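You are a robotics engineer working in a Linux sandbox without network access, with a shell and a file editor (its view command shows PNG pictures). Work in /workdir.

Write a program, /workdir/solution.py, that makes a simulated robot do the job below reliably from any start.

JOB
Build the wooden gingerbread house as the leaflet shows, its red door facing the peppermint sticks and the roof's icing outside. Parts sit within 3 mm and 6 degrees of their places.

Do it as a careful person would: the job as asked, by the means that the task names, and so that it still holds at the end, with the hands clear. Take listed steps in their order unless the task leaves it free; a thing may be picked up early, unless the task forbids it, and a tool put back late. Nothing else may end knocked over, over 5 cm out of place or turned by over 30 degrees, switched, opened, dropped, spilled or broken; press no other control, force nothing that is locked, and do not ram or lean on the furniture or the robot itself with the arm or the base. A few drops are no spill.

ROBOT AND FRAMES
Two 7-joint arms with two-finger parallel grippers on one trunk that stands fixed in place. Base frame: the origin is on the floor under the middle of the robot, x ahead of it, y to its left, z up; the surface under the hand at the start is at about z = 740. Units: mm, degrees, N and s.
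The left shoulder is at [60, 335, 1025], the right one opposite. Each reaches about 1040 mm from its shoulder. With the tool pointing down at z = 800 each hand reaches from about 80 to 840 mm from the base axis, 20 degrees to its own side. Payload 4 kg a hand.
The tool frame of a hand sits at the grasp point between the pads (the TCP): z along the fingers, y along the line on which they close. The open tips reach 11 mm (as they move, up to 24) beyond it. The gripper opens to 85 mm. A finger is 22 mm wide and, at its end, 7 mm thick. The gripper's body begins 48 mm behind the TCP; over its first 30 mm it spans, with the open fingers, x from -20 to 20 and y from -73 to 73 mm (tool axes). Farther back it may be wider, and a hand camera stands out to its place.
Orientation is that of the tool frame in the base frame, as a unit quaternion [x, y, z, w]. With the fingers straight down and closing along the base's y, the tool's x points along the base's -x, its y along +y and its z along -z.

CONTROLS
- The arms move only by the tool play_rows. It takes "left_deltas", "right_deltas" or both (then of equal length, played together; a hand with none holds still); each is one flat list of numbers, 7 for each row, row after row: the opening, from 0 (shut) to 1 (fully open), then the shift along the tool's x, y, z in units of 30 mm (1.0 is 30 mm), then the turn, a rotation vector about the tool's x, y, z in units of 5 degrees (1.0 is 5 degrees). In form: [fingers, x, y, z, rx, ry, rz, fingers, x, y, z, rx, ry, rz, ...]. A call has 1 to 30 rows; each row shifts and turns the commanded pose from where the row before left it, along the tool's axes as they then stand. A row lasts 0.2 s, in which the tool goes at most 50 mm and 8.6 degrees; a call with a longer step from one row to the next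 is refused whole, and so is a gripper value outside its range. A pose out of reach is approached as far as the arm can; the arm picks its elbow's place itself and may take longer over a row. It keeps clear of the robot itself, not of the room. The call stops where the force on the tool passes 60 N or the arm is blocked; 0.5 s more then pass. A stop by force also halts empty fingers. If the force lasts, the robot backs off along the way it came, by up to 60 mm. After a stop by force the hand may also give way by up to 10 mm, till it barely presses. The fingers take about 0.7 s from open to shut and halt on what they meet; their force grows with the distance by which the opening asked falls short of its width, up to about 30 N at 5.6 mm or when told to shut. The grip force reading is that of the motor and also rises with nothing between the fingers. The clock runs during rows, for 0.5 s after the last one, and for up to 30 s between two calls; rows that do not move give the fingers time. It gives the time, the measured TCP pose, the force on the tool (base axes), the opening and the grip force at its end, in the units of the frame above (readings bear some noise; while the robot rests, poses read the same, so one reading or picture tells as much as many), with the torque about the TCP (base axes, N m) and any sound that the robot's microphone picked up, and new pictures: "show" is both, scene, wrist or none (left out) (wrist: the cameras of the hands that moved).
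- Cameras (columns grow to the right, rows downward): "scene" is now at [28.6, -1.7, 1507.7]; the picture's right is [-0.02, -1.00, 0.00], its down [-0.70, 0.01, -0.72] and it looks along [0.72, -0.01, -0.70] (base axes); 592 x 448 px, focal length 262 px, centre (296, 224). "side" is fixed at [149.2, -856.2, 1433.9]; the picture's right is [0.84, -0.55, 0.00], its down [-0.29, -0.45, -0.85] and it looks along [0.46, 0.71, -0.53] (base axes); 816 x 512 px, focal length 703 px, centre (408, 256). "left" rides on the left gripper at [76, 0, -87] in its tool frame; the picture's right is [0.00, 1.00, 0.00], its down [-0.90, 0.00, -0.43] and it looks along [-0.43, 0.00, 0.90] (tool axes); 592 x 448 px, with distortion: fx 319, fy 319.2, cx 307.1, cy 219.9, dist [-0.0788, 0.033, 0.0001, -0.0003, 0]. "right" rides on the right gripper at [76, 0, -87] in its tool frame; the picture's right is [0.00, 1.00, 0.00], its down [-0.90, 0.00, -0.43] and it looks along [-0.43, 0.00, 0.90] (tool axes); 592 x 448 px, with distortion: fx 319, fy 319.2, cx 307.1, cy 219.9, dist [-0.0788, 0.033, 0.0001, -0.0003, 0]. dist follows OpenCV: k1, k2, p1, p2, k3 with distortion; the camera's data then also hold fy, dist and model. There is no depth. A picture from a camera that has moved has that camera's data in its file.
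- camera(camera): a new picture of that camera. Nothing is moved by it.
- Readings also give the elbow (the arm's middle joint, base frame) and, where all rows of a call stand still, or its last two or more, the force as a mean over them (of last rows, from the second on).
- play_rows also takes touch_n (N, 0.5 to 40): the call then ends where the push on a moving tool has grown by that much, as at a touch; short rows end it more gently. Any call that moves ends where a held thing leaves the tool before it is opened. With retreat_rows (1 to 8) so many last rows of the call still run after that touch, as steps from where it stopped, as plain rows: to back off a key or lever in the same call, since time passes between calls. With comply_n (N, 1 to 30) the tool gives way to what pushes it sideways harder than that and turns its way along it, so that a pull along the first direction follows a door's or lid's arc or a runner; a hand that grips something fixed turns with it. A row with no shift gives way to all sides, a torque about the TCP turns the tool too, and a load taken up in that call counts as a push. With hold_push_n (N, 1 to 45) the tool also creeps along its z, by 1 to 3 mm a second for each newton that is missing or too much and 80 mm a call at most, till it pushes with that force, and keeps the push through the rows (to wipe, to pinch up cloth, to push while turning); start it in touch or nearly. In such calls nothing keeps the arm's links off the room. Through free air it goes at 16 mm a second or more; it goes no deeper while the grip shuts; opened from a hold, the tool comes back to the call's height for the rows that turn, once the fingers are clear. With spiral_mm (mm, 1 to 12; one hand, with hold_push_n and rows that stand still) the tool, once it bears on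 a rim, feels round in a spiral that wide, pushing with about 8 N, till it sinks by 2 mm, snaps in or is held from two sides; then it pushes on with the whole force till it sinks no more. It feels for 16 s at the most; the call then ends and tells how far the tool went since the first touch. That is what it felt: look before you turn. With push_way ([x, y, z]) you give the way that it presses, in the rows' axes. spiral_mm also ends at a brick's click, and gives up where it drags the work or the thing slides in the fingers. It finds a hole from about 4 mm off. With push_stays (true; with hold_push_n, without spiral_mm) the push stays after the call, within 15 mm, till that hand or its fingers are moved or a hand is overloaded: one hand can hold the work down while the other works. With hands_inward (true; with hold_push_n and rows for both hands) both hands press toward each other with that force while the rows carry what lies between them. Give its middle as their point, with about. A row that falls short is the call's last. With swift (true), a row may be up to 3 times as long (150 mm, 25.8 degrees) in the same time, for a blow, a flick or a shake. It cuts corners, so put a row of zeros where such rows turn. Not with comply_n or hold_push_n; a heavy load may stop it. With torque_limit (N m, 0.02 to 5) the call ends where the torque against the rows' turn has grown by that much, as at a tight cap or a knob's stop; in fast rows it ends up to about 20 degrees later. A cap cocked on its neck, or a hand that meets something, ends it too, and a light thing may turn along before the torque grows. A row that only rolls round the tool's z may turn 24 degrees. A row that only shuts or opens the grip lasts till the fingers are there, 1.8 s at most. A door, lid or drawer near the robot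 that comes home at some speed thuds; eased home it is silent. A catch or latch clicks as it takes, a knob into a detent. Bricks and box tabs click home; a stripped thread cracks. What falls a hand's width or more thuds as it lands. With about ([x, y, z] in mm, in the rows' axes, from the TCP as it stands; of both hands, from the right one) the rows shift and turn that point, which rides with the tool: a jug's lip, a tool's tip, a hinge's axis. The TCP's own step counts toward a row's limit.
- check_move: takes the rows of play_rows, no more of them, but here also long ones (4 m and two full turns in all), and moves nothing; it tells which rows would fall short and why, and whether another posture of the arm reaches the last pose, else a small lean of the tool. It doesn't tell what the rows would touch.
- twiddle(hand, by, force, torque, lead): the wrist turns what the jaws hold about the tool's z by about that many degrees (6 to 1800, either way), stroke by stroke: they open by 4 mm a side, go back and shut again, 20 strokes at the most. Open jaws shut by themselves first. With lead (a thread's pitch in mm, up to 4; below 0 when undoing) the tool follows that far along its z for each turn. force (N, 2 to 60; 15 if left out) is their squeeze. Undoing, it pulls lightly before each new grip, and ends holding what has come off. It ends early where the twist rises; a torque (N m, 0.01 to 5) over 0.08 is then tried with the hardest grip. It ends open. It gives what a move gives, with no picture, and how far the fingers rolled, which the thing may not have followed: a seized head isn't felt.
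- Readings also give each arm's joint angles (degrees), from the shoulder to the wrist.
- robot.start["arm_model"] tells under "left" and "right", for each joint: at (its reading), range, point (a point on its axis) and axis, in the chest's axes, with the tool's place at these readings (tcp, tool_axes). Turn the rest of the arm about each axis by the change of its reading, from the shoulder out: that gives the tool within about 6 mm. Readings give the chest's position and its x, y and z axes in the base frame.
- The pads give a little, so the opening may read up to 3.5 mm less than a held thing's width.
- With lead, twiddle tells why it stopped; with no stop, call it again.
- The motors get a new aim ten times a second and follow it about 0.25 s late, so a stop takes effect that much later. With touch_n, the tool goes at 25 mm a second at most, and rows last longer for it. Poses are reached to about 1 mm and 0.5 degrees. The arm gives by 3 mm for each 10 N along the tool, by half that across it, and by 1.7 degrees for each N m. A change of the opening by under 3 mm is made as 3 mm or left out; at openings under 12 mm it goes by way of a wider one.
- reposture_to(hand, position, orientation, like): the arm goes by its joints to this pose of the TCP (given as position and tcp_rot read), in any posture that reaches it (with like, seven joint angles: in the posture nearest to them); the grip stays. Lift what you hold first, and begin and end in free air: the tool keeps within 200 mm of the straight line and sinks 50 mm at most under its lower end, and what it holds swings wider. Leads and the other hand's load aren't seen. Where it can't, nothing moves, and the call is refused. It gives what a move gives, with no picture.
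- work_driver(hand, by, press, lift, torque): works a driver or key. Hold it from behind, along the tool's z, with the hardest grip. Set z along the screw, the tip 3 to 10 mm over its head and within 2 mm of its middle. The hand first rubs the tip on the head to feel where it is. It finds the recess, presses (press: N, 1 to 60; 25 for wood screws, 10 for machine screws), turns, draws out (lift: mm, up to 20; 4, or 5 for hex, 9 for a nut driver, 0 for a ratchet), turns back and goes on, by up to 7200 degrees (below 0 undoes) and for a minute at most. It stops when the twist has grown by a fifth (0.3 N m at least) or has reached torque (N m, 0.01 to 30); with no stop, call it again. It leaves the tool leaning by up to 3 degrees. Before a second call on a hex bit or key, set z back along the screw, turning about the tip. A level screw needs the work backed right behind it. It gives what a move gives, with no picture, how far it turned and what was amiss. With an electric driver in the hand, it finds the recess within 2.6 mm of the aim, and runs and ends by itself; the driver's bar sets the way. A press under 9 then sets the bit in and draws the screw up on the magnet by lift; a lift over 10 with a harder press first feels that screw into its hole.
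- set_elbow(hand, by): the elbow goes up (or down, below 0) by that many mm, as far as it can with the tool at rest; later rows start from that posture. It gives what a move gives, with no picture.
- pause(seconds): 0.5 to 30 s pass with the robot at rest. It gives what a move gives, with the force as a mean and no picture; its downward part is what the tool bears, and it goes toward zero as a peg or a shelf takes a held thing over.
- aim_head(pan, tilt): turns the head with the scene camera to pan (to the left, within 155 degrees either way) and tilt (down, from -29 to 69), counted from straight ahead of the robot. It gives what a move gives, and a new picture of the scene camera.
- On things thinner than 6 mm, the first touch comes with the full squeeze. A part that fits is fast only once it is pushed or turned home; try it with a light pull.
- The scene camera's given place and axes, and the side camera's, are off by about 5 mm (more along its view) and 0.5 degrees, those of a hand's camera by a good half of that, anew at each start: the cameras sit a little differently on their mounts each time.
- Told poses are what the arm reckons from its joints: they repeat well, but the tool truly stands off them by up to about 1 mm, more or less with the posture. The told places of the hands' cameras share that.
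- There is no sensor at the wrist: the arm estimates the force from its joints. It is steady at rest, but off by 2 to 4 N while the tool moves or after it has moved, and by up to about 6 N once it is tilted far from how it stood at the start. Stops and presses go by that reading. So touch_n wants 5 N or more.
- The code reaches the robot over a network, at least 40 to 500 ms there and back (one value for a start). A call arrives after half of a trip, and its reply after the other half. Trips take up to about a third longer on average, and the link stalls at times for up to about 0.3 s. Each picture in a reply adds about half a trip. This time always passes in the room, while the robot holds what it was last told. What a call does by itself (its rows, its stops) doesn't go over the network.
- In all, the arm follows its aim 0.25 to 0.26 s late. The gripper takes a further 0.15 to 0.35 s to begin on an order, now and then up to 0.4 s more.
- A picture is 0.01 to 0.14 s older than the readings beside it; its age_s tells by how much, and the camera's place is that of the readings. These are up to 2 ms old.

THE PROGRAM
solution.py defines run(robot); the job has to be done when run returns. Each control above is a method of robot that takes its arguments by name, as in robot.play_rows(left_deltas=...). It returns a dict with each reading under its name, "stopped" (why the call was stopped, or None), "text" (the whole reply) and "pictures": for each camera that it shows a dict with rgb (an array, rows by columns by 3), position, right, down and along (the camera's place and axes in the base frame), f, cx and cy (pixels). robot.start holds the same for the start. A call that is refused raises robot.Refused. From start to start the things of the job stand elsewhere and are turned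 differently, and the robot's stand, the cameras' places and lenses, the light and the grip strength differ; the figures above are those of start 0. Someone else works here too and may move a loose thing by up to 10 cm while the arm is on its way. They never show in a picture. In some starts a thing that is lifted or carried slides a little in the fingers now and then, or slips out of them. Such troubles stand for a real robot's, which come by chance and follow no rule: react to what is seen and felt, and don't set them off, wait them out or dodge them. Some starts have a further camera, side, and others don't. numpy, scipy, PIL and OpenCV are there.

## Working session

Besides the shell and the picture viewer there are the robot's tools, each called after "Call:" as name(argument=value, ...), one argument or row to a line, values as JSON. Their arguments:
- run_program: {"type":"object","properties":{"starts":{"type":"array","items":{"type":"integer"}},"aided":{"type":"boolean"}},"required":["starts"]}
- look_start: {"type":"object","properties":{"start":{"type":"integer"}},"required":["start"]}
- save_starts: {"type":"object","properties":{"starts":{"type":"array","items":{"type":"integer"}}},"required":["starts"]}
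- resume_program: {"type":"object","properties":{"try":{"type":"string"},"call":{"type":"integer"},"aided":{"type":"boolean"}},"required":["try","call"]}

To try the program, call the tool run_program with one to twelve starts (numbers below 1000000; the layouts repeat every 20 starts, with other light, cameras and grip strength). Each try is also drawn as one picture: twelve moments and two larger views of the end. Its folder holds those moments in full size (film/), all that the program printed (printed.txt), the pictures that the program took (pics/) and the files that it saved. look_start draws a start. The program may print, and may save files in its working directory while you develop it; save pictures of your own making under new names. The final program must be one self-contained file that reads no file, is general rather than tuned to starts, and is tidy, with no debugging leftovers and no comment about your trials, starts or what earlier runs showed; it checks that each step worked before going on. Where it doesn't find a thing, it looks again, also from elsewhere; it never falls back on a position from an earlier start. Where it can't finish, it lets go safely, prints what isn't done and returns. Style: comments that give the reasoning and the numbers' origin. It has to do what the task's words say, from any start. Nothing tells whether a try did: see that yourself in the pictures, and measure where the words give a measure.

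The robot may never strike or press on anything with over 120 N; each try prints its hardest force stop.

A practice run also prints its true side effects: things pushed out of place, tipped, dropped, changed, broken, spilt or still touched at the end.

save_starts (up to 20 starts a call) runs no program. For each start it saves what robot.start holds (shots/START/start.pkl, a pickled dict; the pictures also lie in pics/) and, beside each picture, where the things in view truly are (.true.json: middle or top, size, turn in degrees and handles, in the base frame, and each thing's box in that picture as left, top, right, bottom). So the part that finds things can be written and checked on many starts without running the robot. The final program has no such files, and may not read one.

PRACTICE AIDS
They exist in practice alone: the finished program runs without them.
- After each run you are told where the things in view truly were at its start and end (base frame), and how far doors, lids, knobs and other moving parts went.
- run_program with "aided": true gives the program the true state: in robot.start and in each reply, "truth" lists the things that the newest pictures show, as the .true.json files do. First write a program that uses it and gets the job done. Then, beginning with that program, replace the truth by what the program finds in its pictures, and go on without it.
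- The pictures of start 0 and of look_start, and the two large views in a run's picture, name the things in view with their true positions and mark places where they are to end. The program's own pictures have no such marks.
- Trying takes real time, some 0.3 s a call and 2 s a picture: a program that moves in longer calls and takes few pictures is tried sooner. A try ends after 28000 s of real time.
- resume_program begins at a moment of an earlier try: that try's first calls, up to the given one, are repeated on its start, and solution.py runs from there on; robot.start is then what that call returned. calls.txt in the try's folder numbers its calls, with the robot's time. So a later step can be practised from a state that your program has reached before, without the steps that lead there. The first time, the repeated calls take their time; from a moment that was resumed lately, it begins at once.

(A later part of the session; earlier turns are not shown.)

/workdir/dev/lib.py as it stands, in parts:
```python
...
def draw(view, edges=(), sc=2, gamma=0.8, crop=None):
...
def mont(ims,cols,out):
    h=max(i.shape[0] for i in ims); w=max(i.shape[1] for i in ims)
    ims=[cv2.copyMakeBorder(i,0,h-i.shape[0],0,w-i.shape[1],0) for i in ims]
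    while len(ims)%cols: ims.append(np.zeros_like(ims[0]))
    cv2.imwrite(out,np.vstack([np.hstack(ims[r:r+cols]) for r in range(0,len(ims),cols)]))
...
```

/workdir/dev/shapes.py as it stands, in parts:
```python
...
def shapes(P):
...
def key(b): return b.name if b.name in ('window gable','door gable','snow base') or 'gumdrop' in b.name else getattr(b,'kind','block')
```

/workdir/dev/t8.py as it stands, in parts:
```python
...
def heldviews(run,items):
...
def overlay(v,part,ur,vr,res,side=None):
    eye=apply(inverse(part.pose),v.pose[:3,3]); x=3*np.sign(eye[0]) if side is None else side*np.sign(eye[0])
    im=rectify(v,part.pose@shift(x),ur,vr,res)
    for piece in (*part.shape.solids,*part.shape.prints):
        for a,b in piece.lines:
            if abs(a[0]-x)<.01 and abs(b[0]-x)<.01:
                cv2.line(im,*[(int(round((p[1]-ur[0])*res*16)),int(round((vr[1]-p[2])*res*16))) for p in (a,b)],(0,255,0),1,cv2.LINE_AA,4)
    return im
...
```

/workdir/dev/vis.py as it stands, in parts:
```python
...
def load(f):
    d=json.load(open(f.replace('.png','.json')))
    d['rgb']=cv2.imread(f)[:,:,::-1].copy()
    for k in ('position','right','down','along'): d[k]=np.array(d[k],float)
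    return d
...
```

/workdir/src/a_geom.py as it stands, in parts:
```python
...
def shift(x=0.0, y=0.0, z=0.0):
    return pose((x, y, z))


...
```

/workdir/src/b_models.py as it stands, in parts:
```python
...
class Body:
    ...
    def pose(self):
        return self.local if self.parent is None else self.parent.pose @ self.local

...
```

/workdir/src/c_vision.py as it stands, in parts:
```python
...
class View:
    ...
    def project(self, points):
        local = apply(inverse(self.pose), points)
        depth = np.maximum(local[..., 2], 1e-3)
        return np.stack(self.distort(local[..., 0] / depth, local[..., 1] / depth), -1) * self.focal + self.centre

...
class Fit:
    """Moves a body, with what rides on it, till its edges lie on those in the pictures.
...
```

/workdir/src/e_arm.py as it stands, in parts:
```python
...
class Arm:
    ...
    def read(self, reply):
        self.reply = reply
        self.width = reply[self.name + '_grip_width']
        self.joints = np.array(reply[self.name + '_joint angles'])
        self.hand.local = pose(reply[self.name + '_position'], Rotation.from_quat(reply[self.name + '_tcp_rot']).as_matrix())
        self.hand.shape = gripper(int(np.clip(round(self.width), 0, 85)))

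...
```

```bash
cd /workdir && for f in lib rec cal t8 t10 shapes; do echo "#### $f"; cat dev/$f.py; done; cat dev/mk.sh
```

```text
#### lib
import glob,pickle,json,time
for f in sorted(glob.glob('/workdir/src/[a-y]_*.py')): exec(compile(open(f).read(),f,'exec'),globals())
np.set_printoptions(suppress=True, precision=2, linewidth=200)
def loadpic(f):
    d=json.load(open(f.replace('.png','.json'))); d['rgb']=cv2.imread(f)[:,:,::-1].copy(); return d
def draw(view, edges=(), sc=2, gamma=0.8, crop=None):
    im=(255*(np.clip(view.raw[:,:,::-1],0,255)/255.)**gamma).astype(np.uint8)
    im=cv2.resize(im,None,fx=sc,fy=sc,interpolation=cv2.INTER_CUBIC)
    for e in edges:
        if e.view is not view: continue
        for p,f,m in zip(e.pixels,e.found,e.merit):
            ok=((m>0)&(abs(f)<1)).any()
            cv2.circle(im,tuple(np.round(((p+.5)*sc-.5)*16).astype(int)),16,(0,255,0) if ok else (255,0,255),-1,cv2.LINE_AA,4)
    if crop: im=im[crop[1]*sc:crop[3]*sc,crop[0]*sc:crop[2]*sc]
    return im
def render(view, scene):
    u,v=np.meshgrid(np.arange(view.size[0]),np.arange(view.size[1]))
    d,o,p,c=cast(view,np.c_[u.ravel(),v.ravel()].astype(float),scene)
    return c.reshape(*u.shape,3)[:,:,::-1].astype(np.uint8), o.reshape(u.shape)
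def mont(ims,cols,out):
    h=max(i.shape[0] for i in ims); w=max(i.shape[1] for i in ims)
    ims=[cv2.copyMakeBorder(i,0,h-i.shape[0],0,w-i.shape[1],0) for i in ims]
    while len(ims)%cols: ims.append(np.zeros_like(ims[0]))
    cv2.imwrite(out,np.vstack([np.hstack(ims[r:r+cols]) for r in range(0,len(ims),cols)]))
def label(im,t):
    im=np.ascontiguousarray(im); cv2.putText(im,str(t),(4,14),0,0.5,(0,255,255),1); return im
def rectify(view,T,ur,vr,res=8,grid=10,gamma=0.7):
    """plane x=0 of T, y to the right (flipped if seen from -x), z up"""
    us=np.arange(ur[0],ur[1],1/res);vs=np.arange(vr[1],vr[0],-1/res)
    U,V=np.meshgrid(us,vs)
    q=view.project(apply(T,np.stack([0*U,U,V],-1))).astype(np.float32)
    im=cv2.remap(view.raw[:,:,::-1],q,None,cv2.INTER_CUBIC)
    im=(255*(np.clip(im,0,255)/255.)**gamma).astype(np.uint8)
    if grid:
        ov=im.copy()
        for a in np.arange(np.ceil(ur[0]/grid)*grid,ur[1],grid):
            x=int(round((a-ur[0])*res)); cv2.line(ov,(x,0),(x,im.shape[0]),(255,255,0),1)
            for o in (im,ov): cv2.putText(o,str(int(a)),(x+2,12),0,0.4,(0,255,255),1)
        for a in np.arange(np.ceil(vr[0]/grid)*grid,vr[1],grid):
            y=int(round((vr[1]-a)*res)); cv2.line(ov,(0,y),(im.shape[1],y),(255,255,0),1)
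            for o in (im,ov): cv2.putText(o,str(int(a)),(2,y-2),0,0.4,(0,255,255),1)
        im=cv2.addWeighted(im,0.75,ov,0.25,0)
    return im
def records(run):
    out=[]
    with open(f'/workdir/runs/{run}/rec.pkl','rb') as f:
        while True:
            try: n,kw,r=pickle.load(f)
            except EOFError: break
            if isinstance(r,dict) and r.get('pictures'):
                for p in r['pictures'].values(): p['rgb']=cv2.imdecode(p['rgb'],-1)
            out.append((n,kw,r))
    return out
def pictures(run):
    """list of dict(cam,pic,tool{left,right},width{},truth)"""
    out=[];last=None
    for i,(n,kw,r) in enumerate(records(run)):
        if not isinstance(r,dict): continue
        if 'left_position' in r: last=r
        if n!='start':
            for cam,p in (r.get('pictures') or {}).items():
                out.append(dict(call=i,cam=cam,pic=p,truth=r.get('truth'),tool={a:pose(last[a+'_position'],Rotation.from_quat(last[a+'_tcp_rot']).as_matrix()) for a in ('left','right')},width={a:last[a+'_grip_width'] for a in ('left','right')}))
    return out
#### rec
import pickle, time
np.set_printoptions(suppress=True, precision=2, linewidth=200)
class Rec:
    """dev only: records every call so a run can be replayed offline"""
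    def __init__(s, robot):
        s._r = robot; s.Refused = robot.Refused; s.start = robot.start
        s._f = open('rec.pkl', 'wb'); s._dump(('start', {}, s._pack(robot.start)))
    def _dump(s, x): pickle.dump(x, s._f); s._f.flush()
    def _pack(s, r):
        r = dict(r)
        if r.get('pictures'):
            r['pictures'] = {k: {**p, 'rgb': cv2.imencode('.png', np.asarray(p['rgb']))[1]} for k, p in r['pictures'].items()}
        return r
    def __getattr__(s, name):
        f = getattr(s._r, name)
        def call(**kw):
            try: r = f(**kw)
            except s.Refused as e:
                s._dump((name, kw, ('refused', str(e)))); raise
            s._dump((name, kw, s._pack(r))); return r
        return call
#### cal
# calibrated views of the data runs, in the true frame
exec(open('/workdir/dev/lib.py').read())
class A: pass
_a=np.arcsin(0.4297)
NOM=pose((76.2,0,-86.9),np.array([[0,1,0],[-np.cos(_a),0,-np.sin(_a)],[-np.sin(_a),0,np.cos(_a)]]).T)
def calibrated(run,B,first=6):
    P=pictures(run); out=[]
    for cam in ('left','right'):
        arm=A(); kit=Kit(shift(B[0],B[1],774))
        ps=[p for p in P if p['cam']==cam]; shots=[]
        for p in ps[:first]:
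            v=View(p['pic']); hand=Body('hand',gripper(round(p['width'][cam])),p['tool'][cam]); sc=kit.bodies+[hand]
            sweep(v,kit.base,[],sc,12,(-2,0,2),4)
            f=Fit(kit.base,[v],sc,(5,5,5,.5,.5,2),reaches=(12,6,3))
            shots.append(shot(v,hand.pose,kit.base,f,0.15,0.04))
        calibrate(arm,kit.base,shots,False)
        fix=shift(B[0],B[1],774)@inverse(kit.base.pose)
        q=v.project(apply(kit.base.pose,[(x,y,0) for x in (-60,0,50) for y in (-70,0,70)])); white=np.median(v.sample(q,v.raw),0)
        for p in ps:
            v=View(p['pic'],arm.mount,white*200/white.mean()); v.pose=fix@v.pose; v.cam=cam
            v.hand=Body('hand',gripper(round(p['width'][cam])),fix@v.told@inverse(NOM))
            out.append(v)
    return out
RUNS=(('009_start0',(499,0)),('009_start19',(399,-100)),('009_start15',(499,100)),('009_start16',(449,-50)))
#### t8
exec(open('dev/cal.py').read())
import sys
mounts={'left':step_pose([-1.39,1.3,-0.3,0,-.05,.17]),'right':step_pose([1.13,1.94,4.46,.44,-.18,.03])}
def heldviews(run,items):
    log=pickle.load(open(f'runs/{run}/log.pkl','rb')); out=[]
    for name,shut,idx in items:
        for i in idx:
            kit=Kit(shift(499,0,774)); part=[p for p in kit.parts if p.name==name][0]
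            h='L' if run.startswith('004') else 'R'
            rel=inverse(pose(*log[shut][h][:2]))@part.pose
            hands={k:Body('hand',gripper(round(log[i][k][2])),pose(*log[i][k][:2])) for k in 'LR'}
            part.parent=hands[h]; part.local=rel
            v=View(log[i]['pic'],mounts[log[i]['cam']]); sc=kit.bodies+list(hands.values())
            f=Fit(part,[v],sc,(3,3,5,1,1,1),frame=part.pose@shift(z=40),reaches=(14,8,4,3))
            out.append((v,part,f,sc))
            print(name,i,f.step,round(f.match,2),f.count)
    return out
def overlay(v,part,ur,vr,res,side=None):
    eye=apply(inverse(part.pose),v.pose[:3,3]); x=3*np.sign(eye[0]) if side is None else side*np.sign(eye[0])
    im=rectify(v,part.pose@shift(x),ur,vr,res)
    for piece in (*part.shape.solids,*part.shape.prints):
        for a,b in piece.lines:
            if abs(a[0]-x)<.01 and abs(b[0]-x)<.01:
                cv2.line(im,*[(int(round((p[1]-ur[0])*res*16)),int(round((vr[1]-p[2])*res*16))) for p in (a,b)],(0,255,0),1,cv2.LINE_AA,4)
    return im
if __name__=='__main__':
    H=heldviews('004_start0',[('door gable',1,(2,5)),('window gable',7,(8,11)),('left wall',13,(14,)),('left tree',19,(20,))])
    mont([overlay(v,p,(-80,80),(-15,122),6) for v,p,f,sc in H[:4]],2,'v/a.png')
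    mont([overlay(v,p,(-45,45),(-15,75),9) for v,p,f,sc in H[4:]],2,'v/b.png')
#### t10
__name__='x'
exec(open('dev/t8.py').read())
exec(open('dev/shapes.py').read())
from scipy.spatial import cKDTree
import os
P=dict(P0)
if os.path.exists('dev/P.json'): P.update(json.load(open('dev/P.json')))
items=[]
for run,B in RUNS:
    for v in calibrated(run,B):
        kit=Kit(shift(*B,774)); v.pose0=v.pose.copy()
        items.append([v,[kit.base,*kit.blocks.values(),*kit.parts],kit.bodies+[v.hand],vec(.4,.4,.4,.05,.05,.05)])
for v,p,f,sc in heldviews('004_start0',[('door gable',1,(2,5)),('window gable',7,(8,11)),('left wall',13,(14,)),('right tree',19,(20,))])+heldviews('005_start0',[('right roof panel',1,(2,5,6)),('chimney',8,(9,11,12)),('left stick',15,(18,)),('green gumdrop',20,(23,))]):
    v.pose0=v.pose.copy(); items.append([v,[p],sc,vec(5,5,8,1,1,1)])
def assign(S):
    for v,bs,sc,_ in items:
        for b in sc:
            if b.name not in('table','board','hand'): b.shape=S[key(b)]
if 's_done' not in P:
    for st in range(0,14,2):
        assign(shapes({**P,'s_start':st}))
        sc_=[]
        for v,bs,sc,_ in items[20:33]:
            e=Edges(v,[b for b in sc if 'stick' in b.name],sc,3)
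            if e.count: sc_.append(((e.merit>0)&(abs(e.found)<1)).any(1))
        print(st,np.concatenate(sc_).mean()); 
        if np.concatenate(sc_).mean()>P.get('s_done',0): P['s_done']=np.concatenate(sc_).mean(); P['s_start']=st
names=list(P0); bias=0
for it,(reach,width) in enumerate(((4,1.5),(3,1),(3,.7),(3,.6))):
    S=shapes(P); assign(S)
    D={k:np.zeros((len(S[k].edges[0]),3,len(names))) for k in S}
    for j,n in enumerate(names):
        for eps in (0.001,-0.001):
            S2=shapes({**P,n:P[n]+eps})
            if all(len(S2[k].edges[0])==len(S[k].edges[0]) for k in S):
                for k in S: D[k][:,:,j]=(S2[k].edges[0]-S[k].edges[0])/eps
                break
        else: print('no deriv',n)
    n=len(names)+1; H=np.diag([1/2.**2]*n); g=np.zeros(n); keep=[]; tot=[]
    for item in items:
        v,bs,sc,sd=item
        e=Edges(v,bs,sc,reach)
        if e.count<10: continue
        allp=np.vstack([apply(b.pose,b.shape.edges[0]) for b in bs]); idx=cKDTree(allp).query(e.points)[1]
        off=np.cumsum([0]+[len(b.shape.edges[0]) for b in bs]); which=np.searchsorted(off,idx,'right')-1
        G=np.stack([((v.project(e.points+d*.01)-e.pixels)*e.normal).sum(1)/.01 for d in np.eye(3)],1)
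        J=np.zeros((e.count,n))
        for k,b in enumerate(bs):
            m=which==k
            J[m,:-1]=np.einsum('ni,nij->nj',G[m]@b.pose[:3,:3],D[key(b)][idx[m]-off[k]])
        a,b_=(v.sample((e.pixels+s*2*e.normal)[:,None])[:,0].mean(1) for s in (-1,1)); J[:,-1]=(a-b_)/(a+b_+10)
        C=-e.rates(v.pose)
        miss=e.found-(J[:,-1]*bias)[:,None]
        like=e.merit*np.exp(-.5*(miss/width)**2); share=like/(like.sum(1,keepdims=True)+.15); w=share.sum(1); r=(share*miss).sum(1)
        tot.append(((e.merit>0)&(abs(miss)<1)).any(1))
        Hc=(C.T*w)@C+np.diag(1/sd**2); gc=C.T@r-pose_step(inverse(v.pose0)@v.pose)/sd**2; X=(J.T*w)@C
        H+=(J.T*w)@J-X@np.linalg.solve(Hc,X.T); g+=J.T@r-X@np.linalg.solve(Hc,gc); keep.append((v,Hc,gc,X))
    d=np.linalg.solve(H,g)
    for v,Hc,gc,X in keep: v.pose=v.pose@step_pose(np.linalg.solve(Hc,gc-X.T@d))
    for k,x in zip(names,d): P[k]+=x
    bias+=d[-1]
    print(it,'match',np.concatenate(tot).mean(),'bias',bias)
sd=np.sqrt(np.diag(np.linalg.inv(H)))
print(' | '.join(f'{k} {P[k]:.2f}±{s:.2f} ({P0[k]})' for k,s in zip(names,sd)))
json.dump(P,open('dev/P.json','w'))
#### shapes
P0=dict(gw=56.5,gs=49,ho_y=76.5,ho_z=66,ht_y=72.6,ht_z=70.5,hk_y=65.5,hk_z=65,apex=118,gtab=60,
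 dw0=24.5,dw1=45.5,dw2=24,dw3=50.5,ww0=9,ww1=36.5,ww2=25,ww3=51.5,door_w=15,door_h=53,frame=2,bar=0.7,
 ice_top=111,ice_slope=0.84,ice_d=3,ice_p=10,ice_w=3,heart_s=0.68,heart_z=80.5,
 wall_w=41,wall_h=66,wtab=44,lw0=7.5,lw1=29.5,lw2=20,lw3=47,
 t_a=23,t_z0=6,t_b=11,t_z1=28,t_c=18,t_d=7,t_z2=48,t_e=13,t_top=71.5,t_f=12,
 r_w=62.5,r_top=71,r_nw=10,r_nd=11,r_b0=23.5,r_b1=31,r_bw=41,r_i0=55,r_ip=16,r_id=11,r_iw=2.2,r_per=20,
 c_y=16,c_x=15,c_v=16.5,c_w=4,c_cap=46.5,c_top=52,c_cx=15.5,c_cy=16.5,c_tx=8,c_ty=7,
 s_r=6,s_top=48,s_ch=1,s_per=14,s_w=6,s_start=0,
 g_r0=11,g_r1=10,g_r2=8,g_r3=4,g_top=21,
 b_x=100,b_y=125,b_sw=6.6,b_gl=60.8,b_wl=44.6,b_g0=75,b_g1=-15,b_wy=50,b_wx=30,b_tx=-22,b_ty=98,b_tl=16.8,b_sx=-47,b_sy=32,b_sr=6.4,b_dx=-76,b_dy=80,b_d0=-80,b_dr=4.4,
 k_x=125,k_y=78)
def windows(near, far, low, high,P):
    figures = []
    y, z = (near + far) / 2, (low + high) / 2; f,b=P['frame'],P['bar']
    for side in (1, -1):
        figures.append(('icing', rectangle(near, far, low, high) * (side, 1)))
        for ys, zs in itertools.product(((near + f, y - b), (y + b, far - f)), ((low + f, z - b), (z + b, high - f))):
            figures.append(('pane', rectangle(*ys, *zs) * (side, 1)))
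    return figures
def shapes(P):
    globals().update(P)
    out={}
    for name in ('window gable','door gable'):
        hook=[(gw,gs),(ho_y,ho_z),(ht_y,ht_z),(hk_y,hk_z),(gw,hk_z-8.5)]
        solids=[tab(gtab),prism('ginger',rectangle(-gw,gw,0,hk_z)),prism('ginger',hook),prism('ginger',mirrored(hook)),
                prism('ginger',[(-gw,hk_z-8.5),(gw,hk_z-8.5),(hk_y,hk_z),(0,apex),(-hk_y,hk_z)])]
        u=np.linspace(-5,5,61); t=np.linspace(0,2*np.pi,32,endpoint=False)
        ice=[('icing',stroke(np.c_[u*ice_p,ice_top-ice_slope*abs(u*ice_p)-ice_d*abs(np.sin(np.pi*u))],ice_w)),
             ('icing',heart_s*np.c_[16*np.sin(t)**3,13*np.cos(t)-5*np.cos(2*t)-2*np.cos(3*t)-np.cos(4*t)]+(0,heart_z))]
        if name=='door gable':
            arch=[(door_w*np.cos(a),door_h-door_w+door_w*np.sin(a)) for a in np.linspace(0,np.pi,9)]
            solids.append(prism('door',[(-door_w,0),(door_w,0),*arch],-6,-3))
            out[name]=Shape(solids,[Print(0,-3,*ice,*windows(dw0,dw1,dw2,dw3,P))])
        else: out[name]=Shape(solids,[Print(0,x,*ice,*windows(ww0,ww1,ww2,ww3,P)) for x in (-3,3)])
    out['wall']=Shape([tab(wtab),prism('ginger',rectangle(-wall_w,wall_w,0,wall_h))],[Print(0,x,*windows(lw0,lw1,lw2,lw3,P)) for x in (-3,3)])
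    tiers=((t_a,t_z0,t_b,t_z1),(t_c,t_z1,t_d,t_z2),(t_e,t_z2,0.2,t_top))
    out['tree']=Shape([tab(16),prism('fir',rectangle(-t_f,t_f,0,t_z0))]+[prism('fir',[(-a,l),(a,l),(b,h),(-b,h)]) for a,l,b,h in tiers])
    u=np.linspace(-3,3,61)
    icing=[('icing',stroke(np.c_[u*r_per,r_i0-r_ip*row-r_id*abs(np.sin(np.pi*(u+row/2)))],r_iw)) for row in range(4)]
    out['roof']=Shape([box('ginger',(-3,3),(-r_w,r_w),(-TAB,r_top-r_nd)),box('ginger',(-3,3),(-r_w,-r_nw),(r_top-r_nd,r_top)),box('ginger',(-3,3),(r_nw,r_w),(r_top-r_nd,r_top)),
        Solid('ginger',*([(x,y,z) for y,z in rectangle(-w,w,r_b0,r_b1)] for x,w in ((3,r_bw),(8,r_bw-3))))],[Print(0,-3,*icing)])
    half=[(0,c_v),(c_y,c_w),(c_y,c_cap),(0,c_cap)]
    out['chimney']=Shape([prism('brick',half,-c_x,c_x),prism('brick',mirrored(half),-c_x,c_x),box('brick',(-c_tx,c_tx),(-c_ty,c_ty),(-TAB,17)),box('icing',(-c_cx,c_cx),(-c_cy,c_cy),(c_cap,c_top))],spacing=1)
    out['stick']=Shape([turned('icing',(5,-TAB),(s_r,1-TAB),(s_r,s_top-s_ch),(s_r-s_ch,s_top))],[Stripes(s_r,-10,44,s_per,s_w,s_start)],spacing=1)
    for c in ('red','green','yellow'):
        out[c+' gumdrop']=Shape([turned('oak',(3,-11.5),(4,-10.5),(4,0)),turned(c,(g_r0,0),(g_r1,15),(g_r2,g_top-1.5),(g_r3,g_top))],spacing=1)
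    holes=[slot(b_g0,0,b_sw,b_gl),slot(b_g1,0,b_sw,b_gl),circle(b_d0,0,b_dr)]
    for side in (1,-1): holes+=[slot(b_wx,b_wy*side,b_wl,b_sw),slot(b_tx,b_ty*side,b_sw,b_tl),circle(b_sx,b_sy*side,b_sr),circle(b_dx,b_dy*side,b_dr)]
    out['snow base']=Shape([box('snow',(-b_x,b_x),(-b_y,b_y),(-20,0))],[Print(2,0,*(('hole',h) for h in holes))],2)
    out['block']=Shape([box('oak',(-k_x,k_x),(-k_y,k_y),(-18,0))],[],2)
    return out
def key(b): return b.name if b.name in ('window gable','door gable','snow base') or 'gumdrop' in b.name else getattr(b,'kind','block')
#!/bin/bash
# usage: mk.sh file...  -> solution.py from the library and these files
cd /workdir; cat src/[a-y]_*.py "$@" > solution.py; python -m py_compile solution.py && wc -l solution.py
```

```bash
cd /workdir && for f in base e5 e6 e7; do echo "#### $f"; cat dev/$f.py; done
```

```text
#### base
import numpy as np, cv2, pickle, time
from scipy.spatial.transform import Rotation as Rot

DOWN = np.diag([-1.0, 1.0, -1.0])
def rx(a): return Rot.from_euler('x', a, degrees=True).as_matrix()
def ry(a): return Rot.from_euler('y', a, degrees=True).as_matrix()
def rz(a): return Rot.from_euler('z', a, degrees=True).as_matrix()
Y = lambda a: rz(a) @ DOWN
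CAM_P = np.array([76., 0, -87])
A = lambda *a: np.array(a, float)
np.set_printoptions(suppress=True, precision=2, linewidth=200)
class Arm:
    def __init__(s, robot, name):
        s.robot, s.name = robot, name
        s.take(robot.start)
        s.reset()
        s.open = min(1.0, robot.start[name + '_grip_width'] / 85.0)
    def take(s, r):
        s.r = r
        s.p = np.array(r[s.name + '_position'], float)
        s.R = Rot.from_quat(r[s.name + '_tcp_rot']).as_matrix()
        s.f = np.array(r[s.name + '_force'], float)
        s.w = r[s.name + '_grip_width']
    def reset(s, mm=0.3, deg=0.08):
        s.cp, s.cR = s.p.copy(), s.R.copy()
        s.P = np.diag([mm ** 2] * 3 + [np.radians(deg) ** 2] * 3)
    def advance(s, p, R, free):
        d = p - s.cp
        F = np.eye(6); F[:3, 3:] = np.cross(np.eye(3), d).T
        s.P = F @ s.P @ F.T + np.diag([0.03 ** 2] * 3 + [np.radians(0.005) ** 2] * 3)
        s.cp, s.cR = p, R
        if free and np.linalg.norm(d) > 2:
            z = np.r_[s.p - p, Rot.from_matrix(s.R @ R.T).as_rotvec()]
            N = np.diag([0.5 ** 2] * 3 + [np.radians(0.15) ** 2] * 3)
            if np.linalg.norm(z[:3]) > 2.5: s.P[:3, :3] += np.eye(3) * 4; print('RESYNC', z)
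            K = s.P @ np.linalg.inv(s.P + N)
            e = K @ z
            s.P = s.P - K @ s.P
            s.cp, s.cR = p + e[:3], Rot.from_rotvec(e[3:]).as_matrix() @ R
    def path(s, pts, step=40., turn=8., **kw):
        p, R = s.cp, s.cR
        rows, poses = [], []
        for (q, Q) in pts:
            q = np.array(q, float)
            rv = Rot.from_matrix(R.T @ Q).as_rotvec(degrees=True)
            n = int(max(1, np.ceil(np.linalg.norm(q - p) / step), np.ceil(np.linalg.norm(rv) / turn)))
            for i in range(n):
                Ri = R @ Rot.from_rotvec(rv * i / n, degrees=True).as_matrix()
                rows.append([s.open, *(Ri.T @ (q - p) / n / 30), *(rv / n / 5)])
                poses.append((p + (q - p) * (i + 1) / n, R @ Rot.from_rotvec(rv * (i + 1) / n, degrees=True).as_matrix()))
            p, R = q, Q
        for i in range(0, len(rows), 30):
            k = dict(kw)
            if i + 30 < len(rows): k.pop('show', None)
            r = s.robot.play_rows(**{s.name + '_deltas': [float(x) for row in rows[i:i + 30] for x in row]}, **k)
            s.take(r)
            if 'out of reach' in r['text']:
                print(r['text']); raise RuntimeError('reach')
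            e = poses[min(i + 29, len(poses) - 1)]
            if r['stopped'] and "row's line" in r['stopped']:
                d = e[0] - s.cp; d = d / np.linalg.norm(d)
                s.advance(s.cp + d * ((s.p - s.cp) @ d), s.cR, False)
                s.P[:3, :3] += np.outer(d, d)
                break
            if r['stopped'] or 'hold_push_n' in kw:
                print('stopped', r['stopped'])
                s.reset(1.0, 0.3)
                break
            s.advance(*e, 'touch_n' not in kw and len(rows) <= 30)
        return r
    def go(s, p, R=None, step=40., **kw):
        return s.path([(p, s.cR if R is None else R)], step, **kw)
    def grip(s, mm, **kw):
        s.open = min(1, mm / 85.)
        return s.go(s.cp, **kw)
    def cam_to(s, cam, R):
        return np.array(cam, float) - R @ CAM_P
    def brief(s, tag=''):
        r = s.r
        print(tag, s.name, 't', r['time_s'], 'p', s.p, 'err', s.p - s.cp, 'f', s.f, 'w', s.w, 'q', r[s.name + '_joint angles'], (r['stopped'] or '')[:50], [l for l in r['text'].split('\n') if 'sound' in l or 'heard' in l])
#### e5
def run(robot):
    L, R = Arm(robot, 'left'), Arm(robot, 'right')
    log = []
    def snap(cam, tag):
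        r = robot.camera(camera=cam)
        log.append(dict(tag=tag, cam=cam, pic=r['pictures'][cam], L=(L.p, L.R, L.w), R=(R.p, R.R, R.w), truth=r.get('truth')))
        pickle.dump(log, open('log.pkl', 'wb'))
        return r['truth']
    T = robot.start['truth']
    g = [t for t in T if t['name'] == 'window gable'][0]['centre']
    B = A(g[0] - 115, g[1] - 250, 774)
    print('base', B)
    def part(truth, name, near):
        c = [t for t in truth if t['name'] == name]
        if not c: return None
        return min(c, key=lambda t: np.linalg.norm(A(*t['centre']) - near))
    def pick(arm, name, c, p, Q, op):
        arm.open = op / 85
        up = A(0, 0, 1)
        arm.path([(A(p[0], p[1], 990), Q), (p + 45 * up, Q)])
        arm.go(p, step=15)
        arm.grip(0); arm.brief('\n== ' + name + ' grip')
        rel = arm.R.T @ (c - arm.p)
        arm.go(p + 20 * up, step=7)
        return rel
    def slip(arm, name, rel, tag):
        t = part(snap(arm.name, name + ' ' + tag), name, arm.p + arm.R @ rel)
        if t is None: print('NOT SEEN'); return rel
        now = arm.R.T @ (A(*t['centre']) - arm.p)
        print('  slip', tag, now - rel, 'w', arm.w, t['yaw'], t['tilt'], t['centre'], 'SLID' if np.linalg.norm(now - rel) > 1.8 else '')
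        return now if np.linalg.norm(now - rel) > 1.8 else rel
    def insert(arm, name, c, p, Q, op, c2, yaw, high, depth=12, twist=0):
        rel = pick(arm, name, c, p, Q, op)
        Q2 = rz(yaw) @ Q
        p2 = c2 + rz(yaw) @ (p - c)
        arm.go(p + A(0, 0, high))
        slip(arm, name, rel, 'lifted')
        arm.go(A(p2[0], p2[1], max(p2[2] + depth + 15, p[2] + high)), rz(twist) @ Q2)
        slip(arm, name, rel, 'over')
        arm.go(p2 + A(0, 0, depth + 15), step=20)
        if twist: arm.go(arm.cp, Q2, turn=5)
        r2 = slip(arm, name, rel, 'hover')
        if arm.w < 3:
            print('DROPPED'); arm.brief(); snap('scene', 'drop'); arm.grip(op); arm.go(A(p2[0], p2[1], 1000)); return
        p2 = p2 - Q2 @ (r2 - rel)
        arm.go(p2 + A(0, 0, depth + 4))
        arm.go(p2 - A(0, 0, 3), step=3, touch_n=8); arm.brief('touch %.1f' % (arm.p[2] - p2[2]))
        if arm.p[2] - p2[2] > 4:
            arm.path([(arm.cp, arm.cR)] * 3, hold_push_n=8, spiral_mm=3, push_way=[float(x) for x in arm.cR.T @ A(0, 0, -1)]); arm.brief('spiral %.1f' % (arm.p[2] - p2[2]))
        arm.grip(op)
        arm.go(arm.cp - 30 * arm.cR[:, 2])
        arm.go(A(arm.cp[0], arm.cp[1], 990))
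        print('  placed', part(snap(arm.name, name + ' placed'), name, c2), 'want', c2)
    def check(tag):
        for t in snap('scene', tag):
            if t['name'] in ('slotted block', 'snow base', 'oak pastry board'): print('   ', t['name'], t['centre'], t['yaw'])
    LK = B + A(10, 250, -2); RK = B + A(10, -250, -2)
    R.go(RK + A(0, -30, 250), Y(-90))
    if abs(B[1]) < 10:
        Q = rx(75) @ Y(-90)
        R.go(B + A(60, -150, 240), Q)
        L.open = 24 / 85
        L.go(B + A(60, 100, 150), Y(0)); snap('right', 'gx')
        L.go(L.cp, Y(90)); snap('right', 'gy')
        L.go(L.cp, Y(180)); snap('right', 'gx2')
        L.go(L.cp, Y(90)); L.grip(85); snap('right', 'gy85')
        L.go(LK + A(0, 0, 250), Y(90))
        R.go(RK + A(0, -30, 250), Y(-90))
    insert(L, 'window gable', LK + A(105, 0, 53), LK + A(105, 0, 98), Y(90), 26, B + A(75, 0, 53), 0, 40)
    insert(L, 'door gable', LK + A(53.5, 0, 53), LK + A(55, 0, 98), Y(90), 26, B + A(-16.5, 0, 53), 0, 100)
    insert(L, 'side wall panel', LK + A(5, 0, 27), LK + A(5, 0, 58), Y(90), 26, B + A(30, -50, 27), -90, 150, twist=30)
    insert(L, 'side wall panel', LK + A(-45, 0, 27), LK + A(-45, 0, 58), Y(90), 26, B + A(30, 50, 27), -90, 150, twist=30)
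    L.go(LK + A(0, 0, 250))
    H = B + A(30, 0, 0)
    for s, x in ((-1, 55), (1, 105)):
        name = 'roof panel'
        c = RK + A(x + 2.5, 0, 29.5)
        off = 22
        rel = pick(R, name, c, RK + A(x, off, 66), Y(-90), 26)
        R.go(R.cp + A(0, 0, 120))
        slip(R, name, rel, 'lifted')
        def frame(th):
            t = np.radians(th)
            return A(0, -s * np.cos(t), np.sin(t)), A(0, s * np.sin(t), np.cos(t))
        b, n = frame(75)
        Q = np.stack([np.cross(-n, -b), -n, -b], 1)
        foot = H + A(0, s * 65.5, 65)
        p = foot + 3 * n + 78 * b + off * Q[:, 0]
        up = frame(39)[0]
        R.path([(A(p[0], p[1], 1010), Q), (p + 2 * up + A(0, 0, 15), Q)])
        r2 = slip(R, name, rel, 'hover')
        if R.w < 3:
            print('DROPPED'); R.brief(); snap('scene', 'drop'); R.grip(26); continue
        p = p - Q @ (r2 - rel)
        R.go(p + 2 * up + A(0, 0, 5))
        R.go(p + 2 * up - A(0, 0, 4), step=2, touch_n=5); R.brief('touch %.1f' % (R.p[2] - p[2]))
        R.grip(24)
        pts = []
        for th, cc in ((68, 20), (60, 12), (53, 8), (47, 5)) + (((42, 5), (39, 5)) if s < 0 else ()):
            tip = foot + 83 * frame(th)[0] + cc * Q[:, 2]
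            pts.append((tip - 22.5 * Q[:, 2] - 12 * Q[:, 1] + off * Q[:, 0], Q))
        R.path(pts, step=4); R.brief('lowered')
        print(part(snap('right', 'roof low'), name, H + A(0, s * 35, 95)))
        R.go(R.cp - 10 * Q[:, 2], step=3); R.brief('out')
        R.go(A(R.cp[0], R.cp[1], 1000))
        print('  placed', part(snap('right', name + ' placed'), name, H + A(0, s * 35, 95)))
    insert(R, 'chimney', RK + A(-5, 0, 20), RK + A(-5, 0, 50), Y(-90), 50, H + A(0, 0, 128.7), 0, 180, depth=30)
    Q = ry(-12) @ Y(0)
    for s in (1, -1):
        insert(R, 'peppermint stick', RK + A(-45, s * 55, 18), RK + A(-45, s * 55, 50), rz(-90) @ Q, 30, B + A(-47, s * 32, 18), 90, 90)
    R.go(RK + A(0, -30, 250))
    insert(L, 'fir tree', LK + A(-100, -40, 30), LK + A(-100, -40, 58), Y(90), 26, B + A(-22, 98, 30), 0, 60)
    insert(L, 'fir tree', LK + A(-100, 40, 30), LK + A(-100, 40, 58), Y(90), 26, B + A(-22, -98, 30), 0, 200)
    L.go(LK + A(0, 0, 250))
    for nm, y, t in (('red', -55, A(-76, 80, 5)), ('yellow', 55, A(-80, 0, 5)), ('green', 0, A(-76, -80, 5))):
        insert(R, nm + ' gumdrop', RK + A(-100, y, 5), RK + A(-100, y, 29), Y(-90), 36, B + t, 90, 100)
    R.go(RK + A(0, -30, 250))
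#### e6
def run(robot):
    robot = Rec(robot)
    v = View(robot.start['pictures']['scene'])
    kit = Kit(shift(500, 0, 774))
    sweep(v, kit.base, [], [], 300, range(-40, 41, 20), 20); sweep(v, kit.base, [], [], 24, range(-15, 16, 3), 4)
    kit = Kit(kit.base.pose)
    B = kit.base.pose[:3, 3]
    arms = [Arm(robot, 'left'), Arm(robot, 'right')]
    def say(a, tag):
        print(tag, a.name, a.reply['time_s'], 'err', pose_step(inverse(a.aim) @ a.at), 'q', a.joints, 'elbow', np.array(a.reply[a.name + '_elbow']) - (0, B[1], 0))
    def go(a, T):
        w = a.between(a.aim, T)
        if not a.can_follow(w):
            print('CANNOT', T[:3, 3], a.robot.check_move(**a.deltas(a.rows(w, 400, 80)[0]))['text'][:300]); return False
        try: a.move(*w)
        except Trouble as e: print('TROUBLE', e)
        say(a, 'go'); return True
    park = lambda a: hand_pose((B[0] + 30, B[1] + a.side * 300, 1010), a.side * 90)
    for a in arms:
        say(a, 'start')
        a.reposture(park(a), a.POSTURE); say(a, 'repost'); print(a.reply['text'][:200])
    for a in arms:
        a.opening = 50
        for yaw in (90, 0, 90, 180):
            T = hand_pose(B + (0, 0, 100), a.side * yaw) @ shift(30)
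            go(a, T); a.look()
        go(a, hand_pose(B + (0, 0, 150), a.side * 90)); a.look()
        a.opening = 26
        go(a, hand_pose(B + (0, 0, 80), a.side * 90, (a.side * -30, 0))); a.look()
        a.opening = 85
        go(a, hand_pose(B + (0, 0, 150), a.side * 90))
        K = B + (10, a.side * 250, 0)
        go(a, hand_pose(K + (0, 0, 200), a.side * 90)); a.look()
        if abs(B[0] - 500) < 20:
            for x, h, yaw, lean in ((-80, 120, 0, (0, 0)), (-120, 110, 0, (0, -20)), (-30, 150, 0, (0, 0)), (20, 170, 0, (0, 0)), (40, 170, 0, (0, -10)), (40, 170, 90, (0, 0)),
                                    (60, 160, 180, (0, 0)), (0, 150, 180, (0, 0)), (-50, 120, 180, (0, 0)), (-60, 110, 180, (0, 15))):
                if go(a, hand_pose(K + (x, 0, h), a.side * yaw, lean)): a.look()
        else:
            for x, h, yaw in ((105, 140, 90), (55, 140, 90), (5, 140, 90), (-45, 110, 90), (-100, 100, 90), (-100, 200, 90), (-100, 200, 0), (100, 200, 0)):
                if go(a, hand_pose(K + (x, 0, h), a.side * yaw)): a.look()
        go(a, park(a))
    a = arms[1]
    go(a, hand_pose(B + (170, -250, 260), 0)); a.look()
    a.robot.set_elbow(hand='right', by=-30)
#### e7
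def run(robot):
    a = np.arcsin(0.4297)
    NOM = pose((76,0,-87),np.array([[0,1,0],[-np.cos(a),0,-np.sin(a)],[-np.sin(a),0,np.cos(a)]]).T)
    arm = Arm(robot, 'left')
    arm.reposture(hand_pose((430, 200, 1010), 90), arm.POSTURE)
    for p, yaw in (((400, -100, 900), 90), ((400, -100, 880), 90), ((420, -100, 880), 0), ((400, -100, 880), 180), ((450, 150, 930), 90), ((350, 150, 900), 90)):
        T = hand_pose(p, yaw)
        arm.move(*arm.between(arm.aim, T), show='wrist')
        def say(tag, pic):
            s = '%-6s tool %s' % (tag, pose_step(shift(*p) @ inverse(T) @ shift(0)) [:0])
            e = np.r_[arm.at[:3, 3] - p, pose_step(arm.at @ inverse(T))[3:]]
            s = '%-6s tool %s' % (tag, e)
            if pic:
                C = View(pic).told @ inverse(NOM)
                s += ' cam %s diff %s' % (np.r_[C[:3, 3] - p, pose_step(C @ inverse(T))[3:]], C[:3, 3] - arm.at[:3, 3])
            print(s)
        say('move', arm.reply['pictures']['left'])
        for k in range(3):
            arm.read(robot.pause(seconds=0.5))
            say('pause', robot.camera(camera='left')['pictures']['left'] if k != 1 else None)
np.set_printoptions(suppress=True, precision=2, linewidth=200)
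```

View /workdir/start0/pics/000_scene.png

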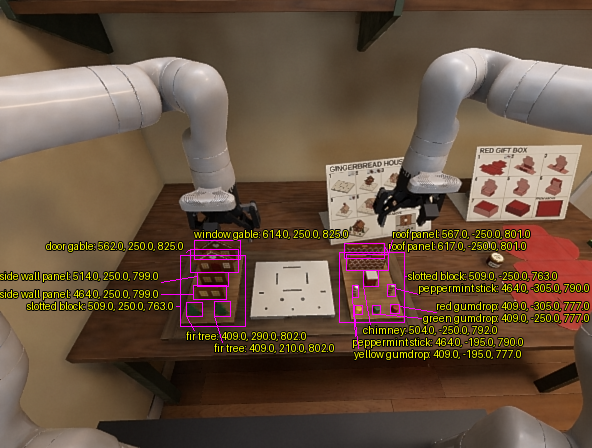

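```bash
cd /workdir && sed -i 's/def windows(near, far, low, high,P)/def windows2(near, far, low, high,P)/; s/\*windows(/*windows2(/g' dev/shapes.py && time python dev/t10.py
```

```text
door gable 2 [-6.28  1.19 -0.48 -0.29  0.89  0.4 ] 0.72 199
door gable 5 [ 5.02 -0.36 -5.3   0.08  0.34  0.3 ] 0.58 426
window gable 8 [-5.5   0.94  0.01 -0.21  1.18 -0.07] 0.62 388
window gable 11 [ 5.23 -0.63  0.33  0.11 -0.71 -0.49] 0.67 383
left wall 14 [-3.04  0.85  0.7  -0.03  1.25 -0.55] 0.78 273
right tree 20 [-2.51  0.63  0.95  0.06  0.26 -0.01] 0.59 98
right roof panel 2 [-2.57  0.32  1.61  0.11  0.35 -0.04] 0.87 195
right roof panel 5 [ 3.03 -1.38  2.37 -0.16  0.26  0.65] 0.93 668
right roof panel 6 [ 4.71  2.33  3.34 -0.1   1.31  0.06] 0.96 816
chimney 9 [-9.18  0.28  2.91  0.2  -1.34 -0.43] 0.72 115
chimney 11 [ 0.09 -2.14  1.87  0.32 -0.3  -0.03] 0.78 103
chimney 12 [ 1.71 -1.24  2.14 -0.24 -1.14 -0.49] 0.78 119
left stick 18 [ 0.53 -0.68  2.19  0.02  0.15 -0.  ] 0.48 42
green gumdrop 23 [ 0.74 -0.95  2.29 -0.14 -0.34  0.02] 0.5 34
0 0.29042485732403295
2 0.20757097791798107
4 0.17399741267787838
6 0.19829842931937172
8 0.2834293026231606
10 0.3443246670894103
12 0.3475177304964539
0 match 0.6745663234518812 bias 0.14814789888988183
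1 match 0.8823159801149489 bias 0.15911793061132357
2 match 0.8942272156109099 bias 0.1565942496585824
3 match 0.8933532596712154 bias 0.1479987601221988
gw 55.67±0.03 (56.5) | gs 48.18±0.10 (49) | ho_y 76.03±0.04 (76.5) | ho_z 65.30±0.08 (66) | ht_y 71.59±0.09 (72.6) | ht_z 70.07±0.09 (70.5) | hk_y 64.29±0.08 (65.5) | hk_z 63.89±0.07 (65) | apex 117.95±0.04 (118) | gtab 59.48±0.26 (60) | dw0 24.54±0.03 (24.5) | dw1 45.01±0.04 (45.5) | dw2 24.52±0.06 (24) | dw3 50.93±0.05 (50.5) | ww0 8.83±0.05 (9) | ww1 36.06±0.04 (36.5) | ww2 24.45±0.08 (25) | ww3 50.85±0.06 (51.5) | door_w 15.60±0.08 (15) | door_h 54.29±0.07 (53) | frame 2.52±0.02 (2) | bar 1.21±0.02 (0.7) | ice_top 110.82±0.06 (111) | ice_slope 0.84±0.00 (0.84) | ice_d 3.40±0.07 (3) | ice_p 9.86±0.01 (10) | ice_w 2.80±0.03 (3) | heart_s 0.67±0.00 (0.68) | heart_z 80.60±0.05 (80.5) | wall_w 40.82±0.02 (41) | wall_h 66.09±0.03 (66) | wtab 42.48±0.74 (44) | lw0 6.91±0.03 (7.5) | lw1 29.33±0.03 (29.5) | lw2 19.10±0.05 (20) | lw3 46.62±0.04 (47) | t_a 22.45±0.05 (23) | t_z0 6.64±0.07 (6) | t_b 9.07±0.13 (11) | t_z1 28.76±0.09 (28) | t_c 17.50±0.05 (18) | t_d 6.22±0.15 (7) | t_z2 48.70±0.09 (48) | t_e 12.54±0.04 (13) | t_top 71.20±0.08 (71.5) | t_f 11.57±0.08 (12) | r_w 62.26±0.02 (62.5) | r_top 70.95±0.03 (71) | r_nw 9.52±0.03 (10) | r_nd 11.11±0.05 (11) | r_b0 32.57±0.78 (23.5) | r_b1 32.26±0.40 (31) | r_bw 40.64±0.20 (41) | r_i0 54.52±0.04 (55) | r_ip 15.82±0.01 (16) | r_id 10.18±0.04 (11) | r_iw 2.68±0.02 (2.2) | r_per 19.61±0.01 (20) | c_y 15.91±0.04 (16) | c_x 14.66±0.04 (15) | c_v 14.44±0.49 (16.5) | c_w 4.94±0.12 (4) | c_cap 47.11±0.07 (46.5) | c_top 51.43±0.05 (52) | c_cx 15.13±0.02 (15.5) | c_cy 16.18±0.02 (16.5) | c_tx 8.03±0.14 (8) | c_ty 7.02±0.15 (7) | s_r 5.96±0.02 (6) | s_top 46.76±0.21 (48) | s_ch 0.38±0.19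 (1) | s_per 14.03±0.03 (14) | s_w 6.32±0.06 (6) | s_start 11.66±0.05 (0) | g_r0 10.91±0.02 (11) | g_r1 10.55±0.02 (10) | g_r2 9.65±0.05 (8) | g_r3 7.14±1.32 (4) | g_top 19.79±0.10 (21) | b_x 100.05±0.01 (100) | b_y 124.86±0.01 (125) | b_sw 6.74±0.02 (6.6) | b_gl 60.77±0.07 (60.8) | b_wl 44.71±0.07 (44.6) | b_g0 74.89±0.02 (75) | b_g1 -15.04±0.02 (-15) | b_wy 50.00±0.01 (50) | b_wx 29.95±0.03 (30) | b_tx -22.07±0.02 (-22) | b_ty 97.93±0.03 (98) | b_tl 16.72±0.06 (16.8) | b_sx -47.04±0.03 (-47) | b_sy 31.99±0.03 (32) | b_sr 6.37±0.02 (6.4) | b_dx -76.03±0.03 (-76) | b_dy 79.96±0.03 (80) | b_d0 -80.04±0.04 (-80) | b_dr 4.31±0.02 (4.4) | k_x 125.03±0.02 (125) | k_y 77.95±0.01 (78)
real	1m14.729s
user	1m39.403s
sys	0m2.677s
```

```bash
cd /workdir && time python dev/t10.py | tail -2 && cat > dev/t11.py <<'E'
__name__='x'
exec(open('dev/t8.py').read())
exec(open('dev/shapes.py').read())
P=json.load(open('dev/P.json')); S=shapes(P)
H=heldviews('004_start0',[('door gable',1,(5,)),('window gable',7,(11,)),('left wall',13,(14,)),('right tree',19,(20,))])
ims=[]
for v,p,f,sc in H:
    p.shape=S[key(p)]
    f=Fit(p,[v],sc,(3,3,5,1,1,1),frame=p.pose@shift(z=40),reaches=(8,4,3)); print(p.name,f.match)
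    ims.append(overlay(v,p,(-80,80),(-15,122),6) if 'gable' in p.name else overlay(v,p,(-50,50),(-15,75),9))
mont(ims,2,'v/a.png')
H=heldviews('005_start0',[('right roof panel',1,(2,5,6)),('chimney',8,(9,11,12)),('left stick',15,(18,)),('green gumdrop',20,(23,))])
ims=[]
for v,p,f,sc in H:
    p.shape=S[key(p)]
    f=Fit(p,[v],sc,(3,3,5,1,1,1),frame=p.pose@shift(z=40),reaches=(8,4,3)); print(p.name,f.match)
    c=v.project(p.middle); r=int(1.3*p.shape.radius*v.focal[0]/np.linalg.norm(p.middle-v.pose[:3,3]))
    im=draw(v,f.edges,6,crop=(max(0,int(c[0]-r)),max(0,int(c[1]-r)),int(c[0]+r),int(c[1]+r)))
    ims.append(cv2.resize(im,None,fx=480/max(im.shape),fy=480/max(im.shape)))
mont(ims,4,'v/b.png')
E
python dev/t11.py
```

```text
3 match 0.8903993668574212 bias 0.1424183282840807
gw 55.67±0.03 (56.5) | gs 48.18±0.10 (49) | ho_y 76.04±0.04 (76.5) | ho_z 65.30±0.08 (66) | ht_y 71.53±0.09 (72.6) | ht_z 70.11±0.09 (70.5) | hk_y 64.32±0.08 (65.5) | hk_z 63.87±0.07 (65) | apex 117.95±0.04 (118) | gtab 59.51±0.26 (60) | dw0 24.54±0.03 (24.5) | dw1 45.02±0.04 (45.5) | dw2 24.51±0.06 (24) | dw3 50.93±0.05 (50.5) | ww0 8.83±0.05 (9) | ww1 36.07±0.04 (36.5) | ww2 24.45±0.08 (25) | ww3 50.83±0.06 (51.5) | door_w 15.67±0.08 (15) | door_h 54.28±0.07 (53) | frame 2.52±0.02 (2) | bar 1.22±0.02 (0.7) | ice_top 110.83±0.06 (111) | ice_slope 0.84±0.00 (0.84) | ice_d 3.40±0.07 (3) | ice_p 9.86±0.01 (10) | ice_w 2.80±0.03 (3) | heart_s 0.67±0.00 (0.68) | heart_z 80.60±0.05 (80.5) | wall_w 40.82±0.02 (41) | wall_h 66.09±0.03 (66) | wtab 42.25±0.69 (44) | lw0 6.91±0.03 (7.5) | lw1 29.32±0.03 (29.5) | lw2 19.10±0.05 (20) | lw3 46.62±0.04 (47) | t_a 22.47±0.05 (23) | t_z0 6.65±0.07 (6) | t_b 9.06±0.14 (11) | t_z1 28.74±0.08 (28) | t_c 17.49±0.05 (18) | t_d 6.22±0.14 (7) | t_z2 48.71±0.09 (48) |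 t_e 12.54±0.04 (13) | t_top 71.20±0.08 (71.5) | t_f 11.53±0.09 (12) | r_w 62.26±0.02 (62.5) | r_top 70.94±0.03 (71) | r_nw 9.52±0.03 (10) | r_nd 11.11±0.05 (11) | r_b0 31.79±0.34 (23.5) | r_b1 31.68±0.34 (31) | r_bw 39.56±0.12 (41) | r_i0 54.52±0.04 (55) | r_ip 15.82±0.01 (16) | r_id 10.19±0.04 (11) | r_iw 2.68±0.02 (2.2) | r_per 19.61±0.01 (20) | c_y 15.93±0.04 (16) | c_x 14.63±0.04 (15) | c_v 13.25±0.43 (16.5) | c_w 4.93±0.13 (4) | c_cap 47.12±0.07 (46.5) | c_top 51.40±0.05 (52) | c_cx 15.14±0.02 (15.5) | c_cy 16.19±0.02 (16.5) | c_tx 8.01±0.15 (8) | c_ty 7.06±0.15 (7) | s_r 5.96±0.02 (6) | s_top 46.77±0.16 (48) | s_ch 0.38±0.13 (1) | s_per 14.03±0.03 (14) | s_w 6.31±0.06 (6) | s_start 11.66±0.05 (0) | g_r0 10.91±0.02 (11) | g_r1 10.53±0.03 (10) | g_r2 9.93±0.05 (8) | g_r3 8.95±0.11 (4) | g_top 19.10±0.12 (21) | b_x 100.05±0.01 (100) | b_y 124.86±0.01 (125) | b_sw 6.74±0.02 (6.6) | b_gl 60.77±0.07 (60.8) | b_wl 44.71±0.07 (44.6) | b_g0 74.89±0.02 (75) | b_g1 -15.04±0.02 (-15) | b_wy 50.00±0.01 (50) | b_wx 29.95±0.03 (30) | b_tx -22.07±0.02 (-22) | b_ty 97.93±0.03 (98) | b_tl 16.72±0.06 (16.8) | b_sx -47.04±0.03 (-47) | b_sy 31.99±0.03 (32) | b_sr 6.37±0.02 (6.4) | b_dx -76.03±0.03 (-76) | b_dy 79.96±0.03 (80) | b_d0 -80.04±0.04 (-80) | b_dr 4.31±0.02 (4.4) | k_x 125.02±0.02 (125) | k_y 77.95±0.01 (78)
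door gable 5 [ 5.02 -0.36 -5.3   0.08  0.34  0.3 ] 0.58 426
window gable 11 [ 5.23 -0.63  0.33  0.11 -0.71 -0.49] 0.67 383
left wall 14 [-3.04  0.85  0.7  -0.03  1.25 -0.55] 0.78 273
right tree 20 [-2.51  0.63  0.95  0.06  0.26 -0.01] 0.59 98
door gable 0.762063227953411
window gable 0.8602540834845736
left wall 0.806060606060606
right tree 0.43
right roof panel 2 [-2.57  0.32  1.61  0.11  0.35 -0.04] 0.87 195
right roof panel 5 [ 3.03 -1.38  2.37 -0.16  0.26  0.65] 0.93 668
right roof panel 6 [ 4.71  2.33  3.34 -0.1   1.31  0.06] 0.96 816
chimney 9 [-9.18  0.28  2.91  0.2  -1.34 -0.43] 0.72 115
chimney 11 [ 0.09 -2.14  1.87  0.32 -0.3  -0.03] 0.78 103
chimney 12 [ 1.71 -1.24  2.14 -0.24 -1.14 -0.49] 0.78 119
left stick 18 [ 0.53 -0.68  2.19  0.02  0.15 -0.  ] 0.48 42
green gumdrop 23 [ 0.74 -0.95  2.29 -0.14 -0.34  0.02] 0.5 34
right roof panel 0.8592964824120602
right roof panel 0.9806259314456036
right roof panel 0.9742014742014742
chimney 0.7281553398058253
chimney 0.9504950495049505
chimney 0.7966101694915254
left stick 0.9017857142857143
green gumdrop 0.8571428571428571
real	1m15.413s
user	1m41.750s
sys	0m2.298s
```

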